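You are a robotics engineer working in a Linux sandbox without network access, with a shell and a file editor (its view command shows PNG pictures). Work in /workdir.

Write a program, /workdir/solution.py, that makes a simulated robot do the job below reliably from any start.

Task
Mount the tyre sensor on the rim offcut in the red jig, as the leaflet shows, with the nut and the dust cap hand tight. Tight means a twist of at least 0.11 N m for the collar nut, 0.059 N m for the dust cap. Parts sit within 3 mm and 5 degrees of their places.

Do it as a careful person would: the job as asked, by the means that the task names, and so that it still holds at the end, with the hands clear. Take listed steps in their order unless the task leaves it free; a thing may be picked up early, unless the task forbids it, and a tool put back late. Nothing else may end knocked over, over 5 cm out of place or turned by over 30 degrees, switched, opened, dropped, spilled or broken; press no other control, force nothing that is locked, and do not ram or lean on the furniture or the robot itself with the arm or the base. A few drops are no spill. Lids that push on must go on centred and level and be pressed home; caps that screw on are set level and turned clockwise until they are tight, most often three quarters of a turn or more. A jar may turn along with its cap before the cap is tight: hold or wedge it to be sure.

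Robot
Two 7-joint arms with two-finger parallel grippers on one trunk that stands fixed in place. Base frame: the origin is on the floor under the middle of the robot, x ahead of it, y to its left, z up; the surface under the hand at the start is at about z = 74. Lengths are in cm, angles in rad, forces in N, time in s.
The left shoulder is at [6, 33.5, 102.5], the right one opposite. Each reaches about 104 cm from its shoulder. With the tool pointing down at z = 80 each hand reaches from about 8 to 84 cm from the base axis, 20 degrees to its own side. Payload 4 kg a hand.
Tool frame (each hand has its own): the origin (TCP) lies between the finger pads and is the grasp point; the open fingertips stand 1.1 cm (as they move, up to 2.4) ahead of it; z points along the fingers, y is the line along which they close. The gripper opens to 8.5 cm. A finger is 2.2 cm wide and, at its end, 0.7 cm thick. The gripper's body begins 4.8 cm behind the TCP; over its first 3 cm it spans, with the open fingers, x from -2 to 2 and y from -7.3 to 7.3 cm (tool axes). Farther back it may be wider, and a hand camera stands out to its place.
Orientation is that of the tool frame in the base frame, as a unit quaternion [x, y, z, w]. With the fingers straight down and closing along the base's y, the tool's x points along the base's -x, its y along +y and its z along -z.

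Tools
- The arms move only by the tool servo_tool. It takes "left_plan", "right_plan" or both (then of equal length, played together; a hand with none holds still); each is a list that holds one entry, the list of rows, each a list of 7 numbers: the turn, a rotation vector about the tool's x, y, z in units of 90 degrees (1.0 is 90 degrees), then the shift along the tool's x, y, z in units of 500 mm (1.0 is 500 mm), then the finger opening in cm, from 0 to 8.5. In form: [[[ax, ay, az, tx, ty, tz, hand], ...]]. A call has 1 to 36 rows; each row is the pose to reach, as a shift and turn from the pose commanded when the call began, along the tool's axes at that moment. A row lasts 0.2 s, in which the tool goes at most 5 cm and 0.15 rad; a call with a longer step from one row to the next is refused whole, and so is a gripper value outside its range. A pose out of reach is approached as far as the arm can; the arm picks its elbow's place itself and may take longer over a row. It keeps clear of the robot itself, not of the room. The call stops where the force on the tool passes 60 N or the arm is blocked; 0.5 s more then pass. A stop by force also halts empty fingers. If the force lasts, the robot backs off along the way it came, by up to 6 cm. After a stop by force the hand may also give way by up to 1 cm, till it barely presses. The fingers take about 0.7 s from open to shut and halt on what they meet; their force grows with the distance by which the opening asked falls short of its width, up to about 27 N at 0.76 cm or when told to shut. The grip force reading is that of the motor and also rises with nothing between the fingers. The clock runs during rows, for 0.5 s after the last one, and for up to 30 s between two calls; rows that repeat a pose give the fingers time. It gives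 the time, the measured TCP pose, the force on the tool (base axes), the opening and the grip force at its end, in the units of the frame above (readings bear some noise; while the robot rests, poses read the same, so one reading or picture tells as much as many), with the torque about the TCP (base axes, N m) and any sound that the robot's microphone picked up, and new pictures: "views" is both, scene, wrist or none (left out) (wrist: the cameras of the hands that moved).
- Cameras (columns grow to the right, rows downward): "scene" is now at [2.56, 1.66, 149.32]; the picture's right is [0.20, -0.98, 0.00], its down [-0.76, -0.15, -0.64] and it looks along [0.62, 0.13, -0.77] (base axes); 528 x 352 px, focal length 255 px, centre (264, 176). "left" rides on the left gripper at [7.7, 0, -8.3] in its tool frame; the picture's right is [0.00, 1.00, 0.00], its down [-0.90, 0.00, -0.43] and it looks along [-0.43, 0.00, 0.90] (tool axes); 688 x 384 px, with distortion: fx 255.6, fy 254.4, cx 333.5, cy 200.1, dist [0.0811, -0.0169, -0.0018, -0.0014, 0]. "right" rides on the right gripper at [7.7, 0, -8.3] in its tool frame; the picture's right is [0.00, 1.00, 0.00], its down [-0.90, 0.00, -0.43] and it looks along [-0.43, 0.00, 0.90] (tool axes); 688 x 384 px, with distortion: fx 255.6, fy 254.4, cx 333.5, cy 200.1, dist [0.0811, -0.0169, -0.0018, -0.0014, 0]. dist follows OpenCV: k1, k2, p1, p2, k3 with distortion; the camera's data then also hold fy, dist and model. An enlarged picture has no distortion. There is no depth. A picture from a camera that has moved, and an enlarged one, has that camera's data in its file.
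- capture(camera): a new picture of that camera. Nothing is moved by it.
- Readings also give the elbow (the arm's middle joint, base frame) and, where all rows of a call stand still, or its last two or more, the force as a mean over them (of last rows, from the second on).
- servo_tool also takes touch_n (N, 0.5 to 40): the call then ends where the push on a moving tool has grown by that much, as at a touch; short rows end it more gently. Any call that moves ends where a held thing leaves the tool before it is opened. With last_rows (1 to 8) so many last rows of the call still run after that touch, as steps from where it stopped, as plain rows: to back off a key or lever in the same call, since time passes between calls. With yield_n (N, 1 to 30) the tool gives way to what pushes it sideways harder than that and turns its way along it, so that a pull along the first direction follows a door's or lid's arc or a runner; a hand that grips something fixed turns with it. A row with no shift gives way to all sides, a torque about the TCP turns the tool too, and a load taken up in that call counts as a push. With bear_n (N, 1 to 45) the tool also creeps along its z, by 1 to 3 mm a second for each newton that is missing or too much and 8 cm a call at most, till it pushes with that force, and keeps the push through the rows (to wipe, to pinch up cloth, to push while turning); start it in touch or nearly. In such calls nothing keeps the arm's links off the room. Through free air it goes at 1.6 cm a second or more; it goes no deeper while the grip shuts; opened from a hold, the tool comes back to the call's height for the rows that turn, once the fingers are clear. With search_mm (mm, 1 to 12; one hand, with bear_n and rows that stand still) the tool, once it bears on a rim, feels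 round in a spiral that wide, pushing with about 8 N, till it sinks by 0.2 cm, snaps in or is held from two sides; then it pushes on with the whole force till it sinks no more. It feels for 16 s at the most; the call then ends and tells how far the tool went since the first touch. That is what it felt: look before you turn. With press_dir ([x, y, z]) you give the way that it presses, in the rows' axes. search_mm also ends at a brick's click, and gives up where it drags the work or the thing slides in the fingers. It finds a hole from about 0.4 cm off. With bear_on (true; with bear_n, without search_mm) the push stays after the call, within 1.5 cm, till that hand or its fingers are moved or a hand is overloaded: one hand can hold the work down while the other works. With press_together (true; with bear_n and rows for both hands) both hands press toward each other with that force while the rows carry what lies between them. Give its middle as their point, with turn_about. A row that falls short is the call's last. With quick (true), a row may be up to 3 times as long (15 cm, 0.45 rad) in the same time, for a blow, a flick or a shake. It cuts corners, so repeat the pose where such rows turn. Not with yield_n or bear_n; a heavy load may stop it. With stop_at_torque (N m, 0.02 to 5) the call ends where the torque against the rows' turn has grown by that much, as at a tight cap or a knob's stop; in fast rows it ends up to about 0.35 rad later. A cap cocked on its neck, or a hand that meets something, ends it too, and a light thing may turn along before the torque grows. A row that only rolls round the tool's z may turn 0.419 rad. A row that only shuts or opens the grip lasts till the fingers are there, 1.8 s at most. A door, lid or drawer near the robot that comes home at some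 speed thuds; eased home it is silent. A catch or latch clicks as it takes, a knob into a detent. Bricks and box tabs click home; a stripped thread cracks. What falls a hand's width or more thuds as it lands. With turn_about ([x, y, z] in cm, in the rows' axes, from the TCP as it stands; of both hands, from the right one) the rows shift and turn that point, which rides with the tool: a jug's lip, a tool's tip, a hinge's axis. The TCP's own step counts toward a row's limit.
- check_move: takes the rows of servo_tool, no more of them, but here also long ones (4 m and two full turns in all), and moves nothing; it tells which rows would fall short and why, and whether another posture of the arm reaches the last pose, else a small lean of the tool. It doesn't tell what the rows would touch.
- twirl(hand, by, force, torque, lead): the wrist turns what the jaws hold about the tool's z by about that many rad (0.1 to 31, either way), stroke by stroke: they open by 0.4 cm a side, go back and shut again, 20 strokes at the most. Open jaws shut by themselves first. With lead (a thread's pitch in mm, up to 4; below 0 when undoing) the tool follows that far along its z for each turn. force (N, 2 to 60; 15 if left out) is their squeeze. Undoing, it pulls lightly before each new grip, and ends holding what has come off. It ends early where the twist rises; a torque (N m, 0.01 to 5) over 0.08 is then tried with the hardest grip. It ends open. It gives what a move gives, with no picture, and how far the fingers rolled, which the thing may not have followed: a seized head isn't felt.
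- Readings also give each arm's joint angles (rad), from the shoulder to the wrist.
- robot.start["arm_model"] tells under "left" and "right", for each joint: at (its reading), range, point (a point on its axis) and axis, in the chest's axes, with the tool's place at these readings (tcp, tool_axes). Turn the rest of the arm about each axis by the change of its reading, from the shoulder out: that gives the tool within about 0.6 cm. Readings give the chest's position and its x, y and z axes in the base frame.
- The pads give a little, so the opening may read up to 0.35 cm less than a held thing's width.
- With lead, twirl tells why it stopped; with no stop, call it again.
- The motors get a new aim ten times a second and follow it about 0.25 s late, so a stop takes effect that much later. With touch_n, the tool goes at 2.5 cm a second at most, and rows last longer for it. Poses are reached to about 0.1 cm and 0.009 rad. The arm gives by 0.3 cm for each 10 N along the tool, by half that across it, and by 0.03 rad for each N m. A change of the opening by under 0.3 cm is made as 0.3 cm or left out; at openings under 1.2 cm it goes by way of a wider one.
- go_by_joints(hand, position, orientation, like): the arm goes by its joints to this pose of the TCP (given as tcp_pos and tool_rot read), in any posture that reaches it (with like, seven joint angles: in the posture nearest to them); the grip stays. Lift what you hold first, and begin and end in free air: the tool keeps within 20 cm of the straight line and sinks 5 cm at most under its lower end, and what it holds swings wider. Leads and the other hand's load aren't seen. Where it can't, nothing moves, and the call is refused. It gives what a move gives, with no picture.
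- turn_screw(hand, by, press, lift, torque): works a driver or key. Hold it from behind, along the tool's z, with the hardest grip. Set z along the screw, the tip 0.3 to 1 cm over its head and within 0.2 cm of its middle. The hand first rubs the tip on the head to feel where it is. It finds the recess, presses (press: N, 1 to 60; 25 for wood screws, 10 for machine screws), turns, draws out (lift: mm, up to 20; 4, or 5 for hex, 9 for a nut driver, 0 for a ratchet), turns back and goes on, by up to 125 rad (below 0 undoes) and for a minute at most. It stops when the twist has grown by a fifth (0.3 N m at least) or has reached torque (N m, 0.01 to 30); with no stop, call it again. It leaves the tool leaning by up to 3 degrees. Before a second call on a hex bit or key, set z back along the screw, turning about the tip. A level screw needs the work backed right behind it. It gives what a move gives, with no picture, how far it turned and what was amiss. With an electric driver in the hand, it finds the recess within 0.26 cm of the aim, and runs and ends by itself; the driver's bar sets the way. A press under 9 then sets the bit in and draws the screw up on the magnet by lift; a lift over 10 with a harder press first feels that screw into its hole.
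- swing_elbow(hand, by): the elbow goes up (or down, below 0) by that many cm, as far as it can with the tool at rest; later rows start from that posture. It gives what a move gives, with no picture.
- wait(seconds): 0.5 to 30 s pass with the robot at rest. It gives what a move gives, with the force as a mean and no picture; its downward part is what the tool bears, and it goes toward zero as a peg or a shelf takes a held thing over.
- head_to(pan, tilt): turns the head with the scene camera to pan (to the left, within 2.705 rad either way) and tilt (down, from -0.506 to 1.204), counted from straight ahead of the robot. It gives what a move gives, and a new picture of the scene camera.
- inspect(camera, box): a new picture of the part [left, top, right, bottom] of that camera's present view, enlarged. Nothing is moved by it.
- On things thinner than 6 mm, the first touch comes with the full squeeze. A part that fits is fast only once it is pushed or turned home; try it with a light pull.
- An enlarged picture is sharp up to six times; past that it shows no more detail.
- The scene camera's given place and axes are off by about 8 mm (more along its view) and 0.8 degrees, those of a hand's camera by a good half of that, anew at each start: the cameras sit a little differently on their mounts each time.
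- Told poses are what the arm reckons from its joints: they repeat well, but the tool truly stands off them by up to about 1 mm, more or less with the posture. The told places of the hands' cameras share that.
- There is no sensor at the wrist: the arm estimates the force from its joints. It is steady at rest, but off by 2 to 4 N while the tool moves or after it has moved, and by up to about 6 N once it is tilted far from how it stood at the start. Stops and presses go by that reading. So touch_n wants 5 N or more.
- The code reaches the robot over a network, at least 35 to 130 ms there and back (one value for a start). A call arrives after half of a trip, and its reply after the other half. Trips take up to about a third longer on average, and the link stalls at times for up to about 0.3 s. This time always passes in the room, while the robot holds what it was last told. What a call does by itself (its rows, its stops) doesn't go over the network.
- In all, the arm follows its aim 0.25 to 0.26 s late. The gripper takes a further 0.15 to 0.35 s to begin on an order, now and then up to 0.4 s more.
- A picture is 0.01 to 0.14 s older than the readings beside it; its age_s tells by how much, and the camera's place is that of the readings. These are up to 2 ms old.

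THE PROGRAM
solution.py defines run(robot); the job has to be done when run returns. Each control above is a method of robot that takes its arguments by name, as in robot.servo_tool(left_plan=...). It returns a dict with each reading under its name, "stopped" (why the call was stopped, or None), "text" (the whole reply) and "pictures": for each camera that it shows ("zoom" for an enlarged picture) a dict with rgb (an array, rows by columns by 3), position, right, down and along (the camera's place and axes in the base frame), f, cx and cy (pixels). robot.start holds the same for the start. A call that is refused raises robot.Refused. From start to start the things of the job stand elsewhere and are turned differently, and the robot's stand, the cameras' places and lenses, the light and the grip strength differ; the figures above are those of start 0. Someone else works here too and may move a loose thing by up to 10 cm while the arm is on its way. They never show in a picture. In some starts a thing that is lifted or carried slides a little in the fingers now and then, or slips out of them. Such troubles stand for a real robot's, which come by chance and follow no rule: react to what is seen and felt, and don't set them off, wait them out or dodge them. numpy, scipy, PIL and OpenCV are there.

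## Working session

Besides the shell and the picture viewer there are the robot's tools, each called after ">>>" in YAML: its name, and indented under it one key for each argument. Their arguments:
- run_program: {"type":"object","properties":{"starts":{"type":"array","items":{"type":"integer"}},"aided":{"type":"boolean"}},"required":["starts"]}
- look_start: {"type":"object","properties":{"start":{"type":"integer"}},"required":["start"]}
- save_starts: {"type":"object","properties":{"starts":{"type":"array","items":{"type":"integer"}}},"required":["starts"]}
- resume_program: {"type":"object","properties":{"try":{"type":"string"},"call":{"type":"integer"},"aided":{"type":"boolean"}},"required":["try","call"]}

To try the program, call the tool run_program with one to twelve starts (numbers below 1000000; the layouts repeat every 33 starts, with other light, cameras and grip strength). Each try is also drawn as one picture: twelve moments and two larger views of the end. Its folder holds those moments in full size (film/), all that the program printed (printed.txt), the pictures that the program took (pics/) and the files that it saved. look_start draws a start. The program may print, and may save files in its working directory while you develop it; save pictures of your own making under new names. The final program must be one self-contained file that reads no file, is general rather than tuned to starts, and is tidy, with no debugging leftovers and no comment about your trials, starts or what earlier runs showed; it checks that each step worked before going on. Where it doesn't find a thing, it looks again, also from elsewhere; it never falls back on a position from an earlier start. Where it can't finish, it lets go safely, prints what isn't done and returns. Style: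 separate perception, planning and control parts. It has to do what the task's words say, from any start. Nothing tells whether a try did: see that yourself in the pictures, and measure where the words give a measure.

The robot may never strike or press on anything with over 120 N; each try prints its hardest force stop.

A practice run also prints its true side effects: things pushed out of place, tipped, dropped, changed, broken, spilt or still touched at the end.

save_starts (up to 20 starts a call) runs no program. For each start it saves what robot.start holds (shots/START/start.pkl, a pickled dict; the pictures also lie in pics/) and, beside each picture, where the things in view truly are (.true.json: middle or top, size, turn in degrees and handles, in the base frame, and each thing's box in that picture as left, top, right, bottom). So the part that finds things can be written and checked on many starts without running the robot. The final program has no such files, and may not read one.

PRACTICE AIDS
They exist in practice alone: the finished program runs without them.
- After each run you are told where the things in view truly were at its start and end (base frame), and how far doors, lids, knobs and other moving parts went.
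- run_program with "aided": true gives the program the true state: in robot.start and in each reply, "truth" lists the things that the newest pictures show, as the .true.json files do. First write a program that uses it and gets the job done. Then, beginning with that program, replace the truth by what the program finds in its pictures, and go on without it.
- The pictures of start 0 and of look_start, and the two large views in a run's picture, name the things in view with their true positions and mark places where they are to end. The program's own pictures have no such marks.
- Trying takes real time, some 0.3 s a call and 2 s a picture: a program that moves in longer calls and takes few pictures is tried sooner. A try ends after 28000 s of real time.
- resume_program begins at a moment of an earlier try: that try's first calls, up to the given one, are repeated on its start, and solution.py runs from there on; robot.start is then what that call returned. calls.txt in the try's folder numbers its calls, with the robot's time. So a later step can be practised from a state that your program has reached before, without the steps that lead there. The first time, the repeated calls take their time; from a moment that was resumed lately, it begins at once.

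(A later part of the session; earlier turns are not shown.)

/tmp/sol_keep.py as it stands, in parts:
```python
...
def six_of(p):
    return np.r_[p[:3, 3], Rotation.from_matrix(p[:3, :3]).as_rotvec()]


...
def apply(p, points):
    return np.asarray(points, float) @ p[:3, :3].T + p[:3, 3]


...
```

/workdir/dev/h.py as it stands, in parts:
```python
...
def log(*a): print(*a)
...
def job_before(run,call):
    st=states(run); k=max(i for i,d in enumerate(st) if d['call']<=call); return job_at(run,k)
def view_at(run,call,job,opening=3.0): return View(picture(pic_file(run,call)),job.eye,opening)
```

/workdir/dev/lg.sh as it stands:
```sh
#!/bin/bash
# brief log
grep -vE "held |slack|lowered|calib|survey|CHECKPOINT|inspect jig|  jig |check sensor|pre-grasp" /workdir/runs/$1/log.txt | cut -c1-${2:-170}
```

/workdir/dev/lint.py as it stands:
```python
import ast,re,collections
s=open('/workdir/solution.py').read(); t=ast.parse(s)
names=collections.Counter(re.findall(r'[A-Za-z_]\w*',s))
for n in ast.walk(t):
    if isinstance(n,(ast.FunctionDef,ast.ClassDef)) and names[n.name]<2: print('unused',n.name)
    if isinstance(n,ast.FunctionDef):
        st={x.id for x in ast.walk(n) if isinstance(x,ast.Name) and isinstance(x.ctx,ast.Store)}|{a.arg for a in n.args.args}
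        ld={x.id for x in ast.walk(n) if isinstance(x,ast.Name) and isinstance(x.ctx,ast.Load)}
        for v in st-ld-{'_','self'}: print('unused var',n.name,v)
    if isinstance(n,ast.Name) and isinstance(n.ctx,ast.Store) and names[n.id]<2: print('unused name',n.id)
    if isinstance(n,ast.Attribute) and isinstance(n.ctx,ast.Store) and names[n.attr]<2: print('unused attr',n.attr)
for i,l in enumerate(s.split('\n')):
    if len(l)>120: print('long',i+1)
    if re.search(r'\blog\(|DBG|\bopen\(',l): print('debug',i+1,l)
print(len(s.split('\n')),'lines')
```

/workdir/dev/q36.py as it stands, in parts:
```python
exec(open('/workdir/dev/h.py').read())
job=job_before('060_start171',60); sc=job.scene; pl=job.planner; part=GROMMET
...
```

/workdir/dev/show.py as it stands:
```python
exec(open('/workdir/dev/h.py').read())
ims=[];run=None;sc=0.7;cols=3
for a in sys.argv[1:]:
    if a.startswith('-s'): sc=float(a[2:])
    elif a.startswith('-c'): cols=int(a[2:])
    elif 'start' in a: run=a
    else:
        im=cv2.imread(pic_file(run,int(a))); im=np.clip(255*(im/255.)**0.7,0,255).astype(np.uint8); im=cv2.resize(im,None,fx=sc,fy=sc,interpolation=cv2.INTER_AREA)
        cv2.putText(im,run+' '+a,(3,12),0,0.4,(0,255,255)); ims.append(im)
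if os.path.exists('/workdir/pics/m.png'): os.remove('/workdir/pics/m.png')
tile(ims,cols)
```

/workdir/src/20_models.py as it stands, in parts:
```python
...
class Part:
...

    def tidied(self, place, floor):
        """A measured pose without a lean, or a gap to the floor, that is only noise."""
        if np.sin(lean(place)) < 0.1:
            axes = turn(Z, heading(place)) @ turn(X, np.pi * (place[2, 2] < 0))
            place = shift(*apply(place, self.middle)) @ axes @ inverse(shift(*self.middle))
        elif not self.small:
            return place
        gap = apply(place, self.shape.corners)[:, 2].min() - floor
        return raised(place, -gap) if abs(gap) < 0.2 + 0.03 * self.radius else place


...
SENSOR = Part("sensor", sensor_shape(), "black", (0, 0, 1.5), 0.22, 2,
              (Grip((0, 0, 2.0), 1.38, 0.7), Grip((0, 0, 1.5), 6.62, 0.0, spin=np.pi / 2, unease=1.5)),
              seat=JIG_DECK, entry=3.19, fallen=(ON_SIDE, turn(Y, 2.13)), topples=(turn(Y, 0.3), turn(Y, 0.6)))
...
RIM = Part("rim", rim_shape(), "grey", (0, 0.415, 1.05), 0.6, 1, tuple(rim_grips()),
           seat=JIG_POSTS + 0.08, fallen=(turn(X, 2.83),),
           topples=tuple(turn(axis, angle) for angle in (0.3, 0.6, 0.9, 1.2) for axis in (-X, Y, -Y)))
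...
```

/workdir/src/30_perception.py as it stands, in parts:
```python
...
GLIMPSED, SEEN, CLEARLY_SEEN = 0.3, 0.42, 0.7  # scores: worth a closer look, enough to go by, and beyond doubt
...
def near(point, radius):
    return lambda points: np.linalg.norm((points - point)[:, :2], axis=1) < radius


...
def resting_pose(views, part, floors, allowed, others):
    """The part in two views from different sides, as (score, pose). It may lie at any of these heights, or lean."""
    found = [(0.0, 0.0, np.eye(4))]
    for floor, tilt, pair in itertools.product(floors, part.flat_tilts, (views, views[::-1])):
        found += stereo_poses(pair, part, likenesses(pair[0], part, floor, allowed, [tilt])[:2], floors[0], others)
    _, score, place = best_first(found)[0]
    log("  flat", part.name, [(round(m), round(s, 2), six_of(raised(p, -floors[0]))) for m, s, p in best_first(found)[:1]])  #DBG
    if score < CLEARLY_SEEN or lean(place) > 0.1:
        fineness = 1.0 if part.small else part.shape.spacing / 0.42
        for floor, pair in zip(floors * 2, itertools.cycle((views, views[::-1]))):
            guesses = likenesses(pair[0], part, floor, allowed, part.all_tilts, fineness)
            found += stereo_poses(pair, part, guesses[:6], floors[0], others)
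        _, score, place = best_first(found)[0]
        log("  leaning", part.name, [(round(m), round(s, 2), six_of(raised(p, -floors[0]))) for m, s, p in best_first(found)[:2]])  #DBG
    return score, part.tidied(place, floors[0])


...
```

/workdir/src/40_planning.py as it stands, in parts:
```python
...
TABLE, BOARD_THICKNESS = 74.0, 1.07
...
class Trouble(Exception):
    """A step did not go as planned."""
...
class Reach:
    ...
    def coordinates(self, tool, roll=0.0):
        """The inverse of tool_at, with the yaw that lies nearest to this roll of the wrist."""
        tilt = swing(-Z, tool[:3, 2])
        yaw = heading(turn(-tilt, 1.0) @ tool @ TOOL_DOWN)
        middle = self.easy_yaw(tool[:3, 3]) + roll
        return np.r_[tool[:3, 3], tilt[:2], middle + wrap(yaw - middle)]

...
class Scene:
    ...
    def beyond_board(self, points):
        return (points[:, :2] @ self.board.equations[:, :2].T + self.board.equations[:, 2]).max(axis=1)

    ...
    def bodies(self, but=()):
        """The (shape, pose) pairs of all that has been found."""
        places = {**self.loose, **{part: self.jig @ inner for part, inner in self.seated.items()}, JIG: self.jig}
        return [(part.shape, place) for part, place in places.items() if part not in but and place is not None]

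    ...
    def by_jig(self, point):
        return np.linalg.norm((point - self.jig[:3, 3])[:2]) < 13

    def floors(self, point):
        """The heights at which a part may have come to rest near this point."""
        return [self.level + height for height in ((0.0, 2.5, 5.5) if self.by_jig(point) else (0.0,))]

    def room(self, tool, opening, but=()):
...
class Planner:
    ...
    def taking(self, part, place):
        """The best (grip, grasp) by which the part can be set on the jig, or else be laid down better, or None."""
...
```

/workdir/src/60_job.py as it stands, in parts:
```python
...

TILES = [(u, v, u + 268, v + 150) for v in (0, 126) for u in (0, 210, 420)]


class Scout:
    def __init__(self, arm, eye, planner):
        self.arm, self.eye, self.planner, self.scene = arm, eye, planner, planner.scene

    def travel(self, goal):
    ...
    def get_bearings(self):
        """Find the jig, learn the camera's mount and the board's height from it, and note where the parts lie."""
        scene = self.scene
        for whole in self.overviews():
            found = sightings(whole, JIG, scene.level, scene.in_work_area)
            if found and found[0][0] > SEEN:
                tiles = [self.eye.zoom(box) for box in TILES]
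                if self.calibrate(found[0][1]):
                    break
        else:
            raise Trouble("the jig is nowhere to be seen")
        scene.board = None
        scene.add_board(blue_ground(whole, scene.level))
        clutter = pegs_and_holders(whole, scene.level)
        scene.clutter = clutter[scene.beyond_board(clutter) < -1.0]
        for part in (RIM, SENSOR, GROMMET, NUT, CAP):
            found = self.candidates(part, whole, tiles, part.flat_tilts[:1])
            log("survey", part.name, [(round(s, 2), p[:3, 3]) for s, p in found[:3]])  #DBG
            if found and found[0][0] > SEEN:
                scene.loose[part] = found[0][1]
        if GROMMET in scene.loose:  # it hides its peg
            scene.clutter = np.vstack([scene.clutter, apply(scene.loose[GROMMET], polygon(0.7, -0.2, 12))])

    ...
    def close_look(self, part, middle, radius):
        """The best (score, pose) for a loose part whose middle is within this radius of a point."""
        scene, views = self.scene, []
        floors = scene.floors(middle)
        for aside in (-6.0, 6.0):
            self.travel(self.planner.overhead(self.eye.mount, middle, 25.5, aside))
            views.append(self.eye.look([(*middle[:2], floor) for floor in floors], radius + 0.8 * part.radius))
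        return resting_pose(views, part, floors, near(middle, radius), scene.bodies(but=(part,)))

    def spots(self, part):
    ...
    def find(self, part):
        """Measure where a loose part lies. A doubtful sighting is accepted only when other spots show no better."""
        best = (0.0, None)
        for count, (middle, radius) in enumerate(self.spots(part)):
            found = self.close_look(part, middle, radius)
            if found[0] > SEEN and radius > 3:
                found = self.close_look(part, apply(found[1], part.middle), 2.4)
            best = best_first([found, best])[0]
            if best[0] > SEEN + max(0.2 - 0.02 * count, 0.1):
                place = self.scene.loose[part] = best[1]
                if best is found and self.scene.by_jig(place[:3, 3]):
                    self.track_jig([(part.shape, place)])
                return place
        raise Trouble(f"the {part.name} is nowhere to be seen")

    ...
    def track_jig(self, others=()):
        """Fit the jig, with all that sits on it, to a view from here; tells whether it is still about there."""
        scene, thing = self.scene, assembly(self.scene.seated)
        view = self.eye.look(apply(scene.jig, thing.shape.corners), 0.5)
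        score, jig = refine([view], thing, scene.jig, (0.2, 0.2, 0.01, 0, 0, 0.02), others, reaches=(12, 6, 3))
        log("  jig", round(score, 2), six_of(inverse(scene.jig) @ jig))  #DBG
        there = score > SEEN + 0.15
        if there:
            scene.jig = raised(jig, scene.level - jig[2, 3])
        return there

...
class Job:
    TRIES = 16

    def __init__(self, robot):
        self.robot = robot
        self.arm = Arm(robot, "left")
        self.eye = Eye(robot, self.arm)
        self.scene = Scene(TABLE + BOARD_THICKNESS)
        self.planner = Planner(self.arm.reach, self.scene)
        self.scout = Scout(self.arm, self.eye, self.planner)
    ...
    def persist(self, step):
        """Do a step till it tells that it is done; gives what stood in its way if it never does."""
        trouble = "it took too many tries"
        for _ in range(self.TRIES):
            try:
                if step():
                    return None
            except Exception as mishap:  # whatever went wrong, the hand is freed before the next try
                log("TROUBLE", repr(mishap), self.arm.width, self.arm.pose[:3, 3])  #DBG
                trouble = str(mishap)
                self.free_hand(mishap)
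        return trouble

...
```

```bash
cd /workdir && grep -n "  jig \|held\|sagged" runs/077_start2028/log.txt | sed -n '/13[0-9]   /,$p' | cut -c1-140 | head -24; dev/lg.sh 077_start2028 170 | grep -v "leaning" | sed -n '76,125p' | grep -v flat; cut -d' ' -f1 runs/077_start2028/pics.txt | tr '\n' ' ' | cut -c1-700
```

```text
107:139     held 0.83 0.83 [-0.012 -0.087 -0.012] [ 0.001 -0.    -0.001]
108:139     held 0.83 0.81 [-0.004 -0.088 -0.07 ] [ 0.005 -0.005 -0.001]
109:140   jig 0.55 [-0.001 -0.043 -0.001  0.     0.    -0.   ]
113:146     held 0.81 0.81 [-0.008 -0.009 -0.008] [-0.001 -0.     0.   ]
114:146     held 0.82 0.81 [-0.008 -0.004 -0.045] [ 0.001 -0.005 -0.   ]
115:147   jig 0.54 [ 0.09  -0.112 -0.005  0.     0.     0.01 ]
120:152    !! stopped in row 7 (left hand): the held thing left the tool; the commanded pose is now the measured one
121:152       slack 15 [ 8.039  3.133 -3.839  0.19   0.123 -0.669] [-2.6 -2.   1. ] stopped in row 7 (left hand): the held thing left the to
130:165     held 0.79 0.79 [-0.016 -0.086 -0.013] [ 0.004 -0.    -0.005]
131:165     held 0.81 0.81 [-0.061 -0.087 -0.056] [ 0.008 -0.002 -0.005]
132:166   jig 0.56 [ 0.086 -0.178  0.     0.     0.     0.023]
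136:171    !! stopped in row 13 (left hand): the held thing left the tool; the commanded pose is now the measured one
137:171       slack 15 [ 1.251  0.453 -0.574  0.033  0.01  -0.107] [-1.7 -1.9  0.6] stopped in row 13 (left hand): the held thing left the t
141:178   jig 0.68 [ 0.087 -0.111 -0.01   0.     0.     0.009]
147:185     held 0.81 0.81 [-0.016 -0.09  -0.014] [ 0.003 -0.    -0.004]
148:185     held 0.8 0.8 [-0.046 -0.089 -0.065] [ 0.007 -0.002 -0.004]
149:186   jig 0.56 [-0.006 -0.036 -0.     0.     0.     0.01 ]
153:192     held 0.79 0.79 [-0.017  0.001 -0.014] [ 0. -0. -0.]
154:192     held 0.81 0.8 [-0.053 -0.003 -0.023] [ 0.    -0.004 -0.001]
155:193   jig 0.52 [ 0.05  -0.089 -0.004  0.     0.     0.01 ]
159:199     held 0.8 0.8 [0.003 0.05  0.003] [ 0.003  0.    -0.003]
160:199     held 0.8 0.77 [-0.029 -0.012  0.103] [ 0.031 -0.003 -0.   ]
161:200   jig 0.56 [ 0.102 -0.138  0.001  0.     0.     0.023]
163:201    !! stopped in row 14 (left hand): the held thing left the tool; the commanded pose is now the measured one
249 slide jig [-2.973  0.398  0.     0.     0.     0.   ] Grip(point=(5.1, 0, 4.5), width=3.58, depth=0.6, spin=0.0, roll=0.0, pitch=0.0, play=1.4, shut=0.0, give=0.0, un
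253   gripped 3.58 [-0.019  0.025  0.011 -0.002  0.001  0.003] [-6.1 -0.4  0.7]
261 taking rim 2 [61.472  2.6   75.076  0.     0.     0.088] [61.436  3.008 77.054 -0.     0.     3.23 ]
265   gripped 5.57 [ 0.028  0.031 -0.047  0.    -0.002 -0.   ] [-1.3 -1.7  0.5]
266 placing rim 0.07 [60.497 15.723 82.431  0.002  0.     1.807]
271 find jig []
273 find jig [(0.67, array([60.081, 15.786, 74.823,  0.021, -0.018, -1.341]))]
273 placing rim 0.07 [60.459 15.794 82.423  0.002  0.001  1.8  ]
278 find jig []
280 find jig [(0.65, array([60.098, 15.808, 74.833,  0.021, -0.015, -1.341]))]
280 placing rim 0.07 [60.481 15.811 82.416  0.001  0.001  1.799]
285 find jig []
287 find jig [(0.66, array([60.074, 15.798, 74.828,  0.021, -0.017, -1.342]))]
287 placing rim 0.07 [60.459 15.797 82.41   0.001  0.001  1.799]
291 TROUBLE Dropped('a part slipped out of the fingers') 0.06 [52.29  9.93 96.  ]
298 taking rim 2 [51.595  7.957 75.076  0.     0.    -0.704] [51.86   8.27  77.054  0.     0.     2.438]
302   gripped 5.57 [ 0.02  -0.039 -0.031 -0.001  0.003  0.001] [-2.6 -1.7  0.4]
303 placing rim 0.07 [60.43  15.712 82.414 -0.003  0.001  1.805]
307 TROUBLE Dropped('a part slipped out of the fingers') 1.98 [51.08 11.36 93.  ]
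315 candidate rim 0.79 [45.664  7.699 75.775  2.478 -1.448 -0.217]
319 taking rim 2 [45.483  7.761 75.076  0.     0.     2.105] [45.131  7.553 77.054  0.     0.     2.105]
323   gripped 5.63 [-0.029 -0.026 -0.023  0.     0.     0.001] [-3.6  0.2  0.3]
324 placing rim 0.54 [60.43  15.703 82.407  0.    -0.     4.947]
326    !! heard: thud
326 TROUBLE Dropped('a part slipped out of the fingers') 1.22 [49.46 12.81 89.58]
341 candidate rim 0.74 [60.683 15.511 75.099 -0.002  0.005 -1.325]
345 candidate rim 0.58 [44.555 12.787 75.019  0.005 -0.013 -1.66 ]
351 candidate rim 0.65 [44.228 12.608 75.005 -0.001  0.002 -1.617]
355 taking rim 0 [45.069 12.701 76.474  0.363 -0.376 -1.634] [44.738 12.345 77.976  0.28  -0.479  1.546]
357 TROUBLE Trouble('the rim is no longer where it was') 7.52 [44.73 12.34 80.97]
365 candidate rim 0.6 [44.889 12.645 75.65   2.106  1.92   0.348]
369 candidate rim 0.46 [44.174 12.682 74.804 -0.003 -0.005  1.568]
377 taking rim 1 [44.852 12.707 75.925  2.125  1.933  0.336] [44.738 11.398 77.123  0.728 -0.345  1.61 ]
380 TROUBLE Trouble('the rim is no longer where it was') 7.52 [44.81 11.4  80.13]
389 candidate rim 0.53 [45.206 12.532 75.951  2.078  2.025  0.312]
4 5 6 7 8 9 10 12 14 16 19 21 24 26 28 33 34 36 37 44 45 47 48 50 52 54 59 60 62 63 70 71 73 74 76 78 81 89 91 93 95 97 100 105 106 112 114 115 117 123 130 132 134 139 140 142 144 146 147 149 151 156 158 160 165 166 168 170 175 177 178 180 185 186 188 190 192 193 195 197 199 200 205 207 209 211 213 214 216 222 224 225 227 233 235 236 239 246 248 249 251 257 259 261 263 268 269 271 273 275 276 278 280 282 283 285 287 289 290 295 297 298 300 305 306 311 313 315 317 319 321 331 333 335 337 339 341 343 345 347 349 351 353 355 357 361 363 365 367 369 371 373 375 377 380 385 387 389 391 393 395 397 399 401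 403 
```

```bash
cd /workdir && cut -d' ' -f1 runs/077_start2029/pics.txt | head -70 | tr '\n' ' '; rm -f pics/m.png; python3 dev/show.py 077_start2029 85 87 -s0.8 -c2; cp pics/m.png pics/m2029.png;  rm -f pics/m.png; python3 dev/show.py 077_start2028 140 142 211 216 -s0.8 -c2
```

```text
4 5 6 7 8 9 10 12 14 16 19 21 24 26 29 37 39 41 43 45 46 48 54 62 64 67 75 77 79 81 83 85 87 89 91 93 95 97 99 101 103 107 109 111 113 115 117 119 121 123 125 127 129 131 133 135 137 139 141 143 145 147 149 151 153 155 157 159 161 163 
```

View /workdir/pics/m2029.png

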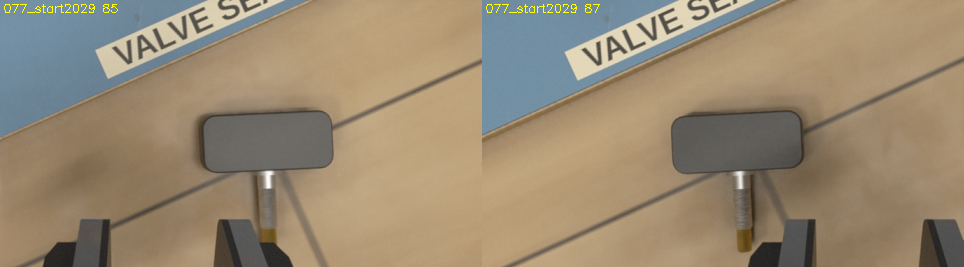

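View /workdir/pics/m.png

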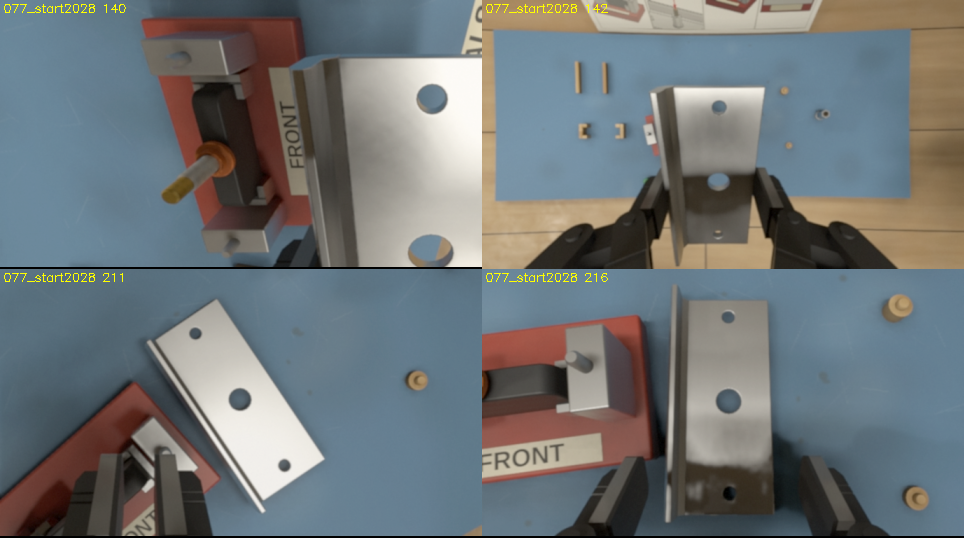

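```bash
cd /workdir && cat dev/h.py; python3 - <<'EOF'
import glob,re,numpy as np
def nums(s): return [float(x) for x in re.findall(r'-?\d+\.?\d*(?:e-?\d+)?', s)]
sc=[];low=[]
for d in sorted(glob.glob('/workdir/runs/0[3-9]*_start*')):
    try: L=open(d+'/log.txt').read().splitlines()
    except: continue
    for l in L:
        m=re.match(r'\s*(\d+)   jig (.*)',l)
        if m:
            n=nums(m.group(2)); sc.append(n[0])
            if n[0]<=0.58 and '075_' not in d and '077_start2028' not in d: low.append((d[14:],int(m.group(1)),n[0],round(float(np.hypot(n[1],n[2])),2)))
print(len(sc),np.histogram(sc,bins=[-1,0.2,0.3,0.42,0.47,0.52,0.57,0.6,0.65,0.7,1])[0])
print(low[:60])
EOF
```

```text
# offline harness: restore a Job from a checkpoint
import glob,json,os,sys,time,pickle
import numpy as np, cv2
np.set_printoptions(precision=2,suppress=True,linewidth=200)
for f in sorted(glob.glob('/workdir/src/[0-6]*.py'))+['/workdir/dev/run_dev.py']: exec(open(f).read())
def log(*a): print(*a)
def picture(f):
    p=json.load(open(f[:-4]+'.json')); p['rgb']=cv2.imread(f)[...,::-1].copy(); return p
class FakeRobot:
    def __init__(s,n): s.start=pickle.load(open(f'/workdir/shots/{n%33}/start.pkl','rb'))
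def states(run): return [json.loads(l) for l in open(f'/workdir/runs/{run}/state.jsonl')]
def job_at(run,k):
    job=Job(FakeRobot(int(run.split('start')[1]))); restore(job,states(run)[k]); return job
def tile(ims,cols,out='/workdir/pics/m.png'):
    h=max(i.shape[0] for i in ims); w=max(i.shape[1] for i in ims)
    M=np.zeros((h*((len(ims)+cols-1)//cols),w*cols,3),np.uint8)
    for k,i in enumerate(ims): M[k//cols*h:k//cols*h+i.shape[0],k%cols*w:k%cols*w+i.shape[1]]=i
    cv2.imwrite(out,M)
def draw(sights,scale=1.0,gamma=0.7):
    view=sights[0].view
    im=np.clip(255*(view.rgb[...,::-1]/255.)**gamma,0,255).astype(np.uint8)
    im=cv2.resize(im,None,fx=scale,fy=scale,interpolation=cv2.INTER_CUBIC)
    for t in sights:
        for p in t.visible()[1]: cv2.circle(im,tuple(int(round(16*((a+.5)*scale-.5))) for a in p),12,(0,255,255),-1,cv2.LINE_AA,4)
    return im
def pic_file(run,call):
    calls=[int(l.split()[0]) for l in open(f'/workdir/runs/{run}/pics.txt') if l.split()[0].isdigit()]
    fs=[f for f in sorted(glob.glob(f'/workdir/runs/{run}/pics/*.png'),key=lambda f:int(os.path.basename(f).split('_')[0])) if not os.path.basename(f).startswith('000')]
    fs=fs[len(fs)-len(calls):]
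    return fs[calls.index(call)]
def job_before(run,call):
    st=states(run); k=max(i for i,d in enumerate(st) if d['call']<=call); return job_at(run,k)
def view_at(run,call,job,opening=3.0): return View(picture(pic_file(run,call)),job.eye,opening)
2126 [  41   12   12    6    2   24   11   56  164 1798]
[('038_start3', 48, 0.28, 0.11), ('038_start3', 113, 0.14, 0.1), ('038_start9', 239, 0.54, 0.02), ('038_start9', 246, 0.55, 0.04), ('038_start9', 253, 0.55, 0.02), ('038_start9', 260, 0.54, 0.01), ('038_start9', 267, 0.56, 0.01), ('038_start9', 274, 0.56, 0.02), ('039_start36', 54, 0.16, 0.07), ('039_start45', 180, 0.58, 0.04), ('040_start16', 96, 0.21, 0.03), ('040_start3', 54, 0.13, 0.11), ('040_start3', 96, 0.32, 0.04), ('040_start3', 107, 0.22, 0.07), ('040_start3', 118, 0.22, 0.03), ('040_start3', 267, 0.58, 0.01), ('040_start9', 107, 0.22, 0.03), ('040_start9', 118, 0.23, 0.04), ('040_start9', 131, 0.23, 0.04), ('041_start12', 42, -0.02, 0.17), ('041_start12', 75, -0.03, 0.09), ('041_start12', 109, -0.02, 0.1), ('041_start12', 114, 0.05, 0.07), ('041_start12', 118, 0.05, 0.08), ('041_start12', 122, 0.05, 0.12), ('041_start12', 126, 0.06, 0.04), ('041_start12', 130, 0.06, 0.07), ('041_start12', 179, 0.04, 0.29), ('041_start12', 186, 0.56, 0.04), ('041_start12', 189, 0.57, 0.02), ('041_start12', 230, -0.01, 0.17), ('041_start17', 35, 0.14, 0.34), ('041_start17', 68, 0.08, 0.16), ('041_start17', 103, 0.12, 0.14), ('041_start17', 109, 0.17, 0.1), ('041_start17', 113, 0.14, 0.08), ('041_start17', 117, 0.23, 0.09), ('041_start17', 123, 0.16, 0.1), ('041_start17', 170, -0.02, 0.41), ('041_start17', 224, -0.0, 0.07), ('041_start21', 34, -0.03, 0.37), ('041_start21', 70, 0.06, 0.02), ('041_start21', 106, 0.01, 0.16), ('041_start21', 112, 0.11, 0.1), ('041_start21', 116, 0.09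, 0.02), ('041_start21', 120, 0.11, 0.11), ('041_start21', 209, 0.05, 0.05), ('041_start21', 259, 0.06, 0.06), ('042_start44', 142, 0.56, 0.01), ('042_start48', 126, 0.55, 0.03), ('043_start46', 177, 0.55, 0.01), ('044_start36', 54, 0.17, 0.05), ('044_start45', 153, 0.57, 0.04), ('044_start45', 156, 0.55, 0.01), ('044_start51', 53, 0.54, 0.1), ('044_start51', 116, 0.58, 0.02), ('044_start52', 204, 0.09, 0.1), ('044_start52', 280, 0.35, 0.02), ('044_start52', 285, 0.4, 0.1), ('044_start52', 290, 0.41, 0.14)]
```

```bash
cd /workdir && python3 - <<'EOF'
def sub(p,old,new):
    s=open(p).read(); assert old in s,(p,old); open(p,'w').write(s.replace(old,new))
sub('src/60_job.py','there = score > SEEN + 0.15','there = score > SEEN + 0.07')
sub('src/60_job.py','''        return resting_pose(views, part, floors, near(middle, radius), scene.bodies(but=(part,)))
''','''        score, place = resting_pose(views, part, floors, near(middle, radius), scene.bodies(but=(part,)))
        return score, part.tidied(place, scene.grounds(middle))
''')
sub('src/60_job.py','''        raise Trouble(f"the {part.name} is nowhere to be seen")''','''        raise Lost(f"the {part.name} is nowhere to be seen")''')
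sub('src/60_job.py','''raise Trouble("the jig is nowhere to be seen")''','''raise Lost("the jig is nowhere to be seen")''')
sub('src/60_job.py','''(0, 210, 420)]

''','''(0, 210, 420)]


class Lost(Trouble):
    """A thing does not show from any station."""

''')
sub('src/60_job.py','''        trouble = "it took too many tries"
        for _ in range(self.TRIES):
            try:
''','''        trouble, tries = "it took too many tries", self.TRIES
        while tries > 0:
            tries -= 1
            try:
''')
sub('src/60_job.py','''                trouble = str(mishap)
''','''                trouble = str(mishap)
                tries -= 5 * isinstance(mishap, Lost)  # a whole search is not worth as many repeats
''')
sub('src/60_job.py','TRIES = 16','TRIES = 22')
sub('src/40_planning.py','''    def floors(self, point):
        """The heights at which a part may have come to rest near this point."""
        return [self.level + height for height in ((0.0, 2.5, 5.5) if self.by_jig(point) else (0.0,))]
''','''    def grounds(self, point):
        """The height of the table or the board near this point; by the board's edge, both."""
        beyond = self.beyond_board(np.atleast_2d(point))[0]
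        return [level for level, there in ((self.level - BOARD_THICKNESS, beyond > -2), (self.level, beyond < 4)) if there]

    def floors(self, point):
        """The heights at which a part may have come to rest near this point, the lowest first."""
        return self.grounds(point) + [self.level + height for height in (2.5, 5.5) if self.by_jig(point)]
''')
sub('src/30_perception.py','''        for floor, pair in zip(floors * 2, itertools.cycle((views, views[::-1]))):''','''        for floor, pair in itertools.product(floors, (views, views[::-1])):''')
sub('src/30_perception.py','''    return score, part.tidied(place, floors[0])''','''    return score, place''')
sub('src/20_models.py','''    def tidied(self, place, floor):
        """A measured pose without a lean, or a gap to the floor, that is only noise."""''','''    def tidied(self, place, grounds):
        """A measured pose without a lean, or a gap to one of these heights, that is only noise."""''')
sub('src/20_models.py','''        gap = apply(place, self.shape.corners)[:, 2].min() - floor
''','''        gap = min(apply(place, self.shape.corners)[:, 2].min() - grounds, key=abs)
''')
sub('src/40_planning.py','''        return [level for level, there in ((self.level - BOARD_THICKNESS, beyond > -2), (self.level, beyond < 4)) if there]
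''','''        return [self.level - drop for drop, there in ((BOARD_THICKNESS, beyond > -2), (0.0, beyond < 4)) if there]
''')
EOF
cat > dev/t10.py <<'EOF'
exec(open('/workdir/dev/h.py').read())
for run,calls,part,mid in (('077_start2029',(85,87),SENSOR,(45.9,14.6,75.5)),('077_start2029',(95,97),SENSOR,(45.9,14.3,75.5)),('077_start2028',(347,349),RIM,(44.5,12.6,75.5)),('077_start2028',(367,369),RIM,(44.5,12.6,75.5)),('077_start2028',(351,353),RIM,(44.5,12.6,75.5))):
    job=job_before(run,calls[0]); sc=job.scene; mid=np.array(mid); sc.loose.pop(part,None)
    views=[view_at(run,c,job,8.0) for c in calls]
    print(run,calls,'beyond',sc.beyond_board(mid[None]),sc.floors(mid), sc.board.min_bound, sc.board.max_bound)
    t=time.time()
    score,place=resting_pose(views,part,sc.floors(mid),near(mid,3.0),sc.bodies(but=(part,)))
    place=part.tidied(place,sc.grounds(mid))
    print('  ->',round(score,2),six_of(place),apply(place,part.middle),round(time.time()-t,1))
    plan=job.planner.taking(part,place)
    print('  plan',plan and (part.grips.index(plan[0]),job.arm.reach.coordinates(place@plan[1])),round(time.time()-t,1))
EOF
OMP_NUM_THREADS=1 timeout 570 python3 -u dev/t10.py 2>&1 | cut -c1-220
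```

```text
077_start2029 (85, 87) beyond [5.88] [74.07137553134505] [ 51.76 -25.76] [84.44 50.99]
  flat sensor [(167, 0.74, array([47.21, 13.84,  0.76,  1.02, -1.47, -1.49]))]
  leaning sensor [(177, 0.75, array([47.21, 13.83,  0.78,  1.04, -1.48, -1.5 ])), (174, 0.75, array([47.21, 13.83,  0.77,  1.03, -1.48, -1.5 ]))]
  -> 0.75 [47.21 13.83 74.85  1.04 -1.48 -1.5 ] [45.82 14.38 74.84] 36.1
  plan (1, array([45.51, 14.44, 76.56, -0.03, -0.18,  2.76])) 40.2
077_start2029 (95, 97) beyond [5.88] [74.07137553134505] [ 51.76 -25.76] [84.44 50.99]
  flat sensor [(149, 0.7, array([47.22, 13.84,  0.76,  1.  , -1.48, -1.48]))]
  leaning sensor [(162, 0.69, array([47.24, 13.86,  0.86,  1.04, -1.56, -1.38])), (151, 0.71, array([47.21, 13.82,  0.75,  1.04, -1.48, -1.51]))]
  -> 0.69 [47.24 13.86 74.94  1.04 -1.56 -1.38] [45.84 14.38 74.79] 42.6
  plan (1, array([45.6 , 14.55, 76.51, -0.1 , -0.14,  2.78])) 45.2
077_start2028 (347, 349) beyond [2.21] [74.00588362023218, 75.07588362023218] [ 46.68 -30.87] [79.26 48.5 ]
  flat rim [(200, 0.76, array([44.58, 12.74,  1.47,  2.01,  1.83,  0.48]))]
  leaning rim [(201, 0.76, array([44.58, 12.75,  1.47,  2.01,  1.83,  0.48])), (201, 0.76, array([44.58, 12.74,  1.47,  2.01,  1.83,  0.48]))]
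  -> 0.76 [44.58 12.75 75.48  2.01  1.83  0.48] [45.46 12.66 74.77] 81.9
  plan (14, array([45.29, 14.81, 76.32, -0.96, -0.06,  1.36])) 91.3
077_start2028 (367, 369) beyond [2.16] [74.00588362023218, 75.07588362023218] [ 46.62 -30.88] [79.26 48.55]
  flat rim [(198, 0.76, array([44.59, 12.73,  1.5 ,  2.01,  1.83,  0.47]))]
  leaning rim [(198, 0.76, array([44.59, 12.73,  1.5 ,  2.01,  1.83,  0.47])), (198, 0.76, array([44.59, 12.73,  1.5 ,  2.01,  1.83,  0.47]))]
  -> 0.76 [44.59 12.73 75.51  2.01  1.83  0.47] [45.46 12.64 74.79] 87.3
  plan (14, array([45.3 , 14.79, 76.34, -0.96, -0.05,  1.37])) 96.8
077_start2028 (351, 353) beyond [2.21] [74.00588362023218, 75.07588362023218] [ 46.68 -30.87] [79.26 48.5 ]
  flat rim [(119, 0.65, array([44.59, 12.74,  1.55,  2.01,  1.83,  0.48]))]
  leaning rim [(125, 0.63, array([44.96, 12.7 ,  1.46,  0.31, -0.31, -1.64])), (119, 0.65, array([44.59, 12.74,  1.55,  2.01,  1.83,  0.48]))]
  -> 0.63 [44.96 12.7  75.47  0.31 -0.31 -1.64] [44.94 12.69 76.6 ] 86.3
  plan (1, array([44.6 , 12.39, 77.34,  0.18, -0.4 ,  1.51])) 87.4
```

```bash
cd /workdir && for s in 2037 2026; do dev/lg.sh 077_start$s 130 | grep -v "flat\|leaning" | awk '/part above/{n++; if(n>2 && n%4) next} !/part above/{n=0} {print}' | sed -n '3,30p'; echo; done
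```

```text
 26 taking sensor 0 [65.024 33.98  75.12   0.     0.     1.568] [65.024 33.98  78.868  0.    -0.     1.568]
 31   gripped 1.44 [-0.048 -0.017 -0.041  0.003 -0.     0.001] [ 0.7  1.5 -1.7]
 32 placing sensor 0.05 [65.769  8.634 80.709  0.001 -0.003  1.83 ]
 44   part above its seat by 1.0 [ 0.052 -0.117]
 47   part above its seat by 0.99 [ 0.012 -0.117]
 53   part above its seat by 0.97 [ 0.002 -0.107]
 65   part above its seat by 0.98 [ 0.112 -0.057]
 69 placing sensor 0.05 [65.508  9.497 81.023 -0.18  -0.044  1.838]
 74     sagged 0.58 [-0.16  -0.09   0.706] [-0.006  0.2   -0.013]
 81   part above its seat by 0.94 [ 0.101 -0.069]
 84   part above its seat by 0.91 [ 0.131 -0.189]
 90   part above its seat by 0.97 [ 0.051 -0.099]
102   part above its seat by 0.92 [ 0.111 -0.119]
106 placing sensor 0.05 [65.409  9.499 81.018 -0.177 -0.055  1.857]
115   part above its seat by 0.46 [-0.012 -0.041]
118   part above its seat by 0.49 [ 0.048 -0.011]
124   part above its seat by 0.47 [-0.022 -0.001]
136   part above its seat by 0.41 [ 0.028 -0.001]
140 placing sensor 0.05 [65.442  9.401 81.445 -0.174 -0.051  1.845]
152   part above its seat by 0.17 [0.014 0.001]
160 STEP fit the sensor None
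165 taking grommet 0 [72.926 -1.968 75.95   0.     0.     0.   ] [72.408 -1.635 78.063 -0.162 -0.252  2.57 ]
169   gripped 1.88 [-0.014 -0.054 -0.002  0.003  0.001 -0.001] [-0.1 -1.  -0.9]
170 placing grommet 0.95 [65.519  9.353 82.231 -0.289 -0.082  1.838]
178   part above its seat by -0.03 [0.008 0.006]
186   check grommet 0.77 [-0.005  0.027  4.934 -0.012  0.008  0.571]
186 STEP fit the grommet None
190 taking rim 0 [75.465 36.037 75.973 -0.    -0.    -1.574] [75.875 36.036 77.321  0.    -0.     1.568]

 21 slide jig [1.73  1.201 0.    0.    0.    0.   ] Grip(point=(5.1, 0, 4.5), width=3.58, depth=0.6, spin=0.0, roll=0.0, pitch=0.0
 26   gripped 3.61 [-0.012 -0.044 -0.017 -0.001  0.003 -0.001] [-1.5 -2.1  4. ]
 34 taking sensor 0 [59.901 29.026 75.058  0.     0.     1.57 ] [59.901 29.026 78.806  0.    -0.     1.57 ]
 39   gripped 1.43 [-0.052  0.01   0.011  0.003 -0.    -0.   ] [ 1.1 -0.5  3.3]
 40 placing sensor 0.02 [70.48   4.726 80.596  0.002 -0.002  2.134]
 49   part above its seat by 0.81 [-0.606  0.348]
 52   part above its seat by 0.83 [-0.696  0.288]
 58   part above its seat by 0.81 [-0.716  0.278]
 70   part above its seat by 0.82 [-0.646  0.348]
 74 parking sensor [53.5   11.5   75.058  0.     0.     2.618] [53.574 11.413 78.581  0.057  0.084  2.614]
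 85 taking sensor 0 [53.465 11.457 75.058  0.     0.     2.615] [53.465 11.457 78.806  0.     0.     2.615]
 89   gripped 1.43 [-0.009 -0.027 -0.     0.002 -0.001  0.006] [0.9 0.  0.4]
 90 placing sensor 0.02 [70.473  4.719 80.606  0.001 -0.001  2.128]
 99   part above its seat by 0.01 [ 0.099 -0.009]
107 STEP fit the sensor None
112 taking grommet 0 [67.92  -6.961 75.921  0.     0.     0.   ] [67.516 -6.495 78.034 -0.227 -0.196  2.285]
116   gripped 1.85 [-0.022 -0.023 -0.049 -0.002 -0.004  0.002] [-0.4  0.1  1.8]
117 placing grommet 0.93 [70.244  5.278 82.211 -0.252 -0.157  2.132]
125   part above its seat by 0.04 [0.115 0.03 ]
133   check grommet 0.77 [ 0.027  0.018  4.988  0.01  -0.004 -2.285]
133 STEP fit the grommet None
137 taking rim 0 [70.4   31.034 75.913 -0.    -0.    -1.571] [70.81  31.034 77.261 -0.     0.     4.712]
142   gripped 5.57 [ 0.032 -0.018  0.027  0.003  0.003 -0.002] [ 2.5 -0.9  1. ]
143 placing rim 0.07 [70.152  4.438 81.709 -0.001 -0.004  2.135]
144 TROUBLE Dropped('a part slipped out of the fingers') 0.0 [67.22 19.35 89.49]
150 taking rim 2 [68.719 21.199 75.058 -0.    -0.    -2.102] [69.073 20.992 77.036 -0.     0.     4.181]
155   gripped 5.61 [ 0.018  0.009 -0.027 -0.     0.    -0.003] [-0.2 -0.1  3.4]
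156 placing rim 0.12 [70.146  4.452 82.393  0.    -0.     2.136]
```

```bash
cd /workdir && ls && cat build.sh && wc -l src/*.py && ./build.sh final && python3 dev/lint.py | grep -v np.log; wc -l solution.py
```

```text
build.sh
dev
final_v1.py
final_v2.py
mont.py
pics
runs
shots
solution.py
src
src_v1
start0
summ.py
#!/bin/bash
# usage: build.sh            -> dev build;  build.sh RUN CALL [extra files] -> dev build resuming from a checkpoint;  build.sh final
cd /workdir
if [ "$1" = final ]; then
  cat src/*.py | grep -v '#DBG$' > solution.py
else
  cat src/[0-6]*.py dev/run_dev.py > solution.py
  if [ -n "$2" ] && [ -d "runs/$1" ]; then
    echo "STATE=$(grep "^{\"call\": $2," runs/$1/state.jsonl | tail -1)" >> solution.py; shift 2
  fi
  [ -n "$1" ] && cat "$@" >> solution.py
fi
python3 -c "exec(open('solution.py').read())"
  198 src/10_geometry.py
  265 src/20_models.py
  478 src/30_perception.py
  353 src/40_planning.py
  104 src/50_control.py
  529 src/60_job.py
    4 src/70_run.py
 1931 total
1903 lines
1902 solution.py
```

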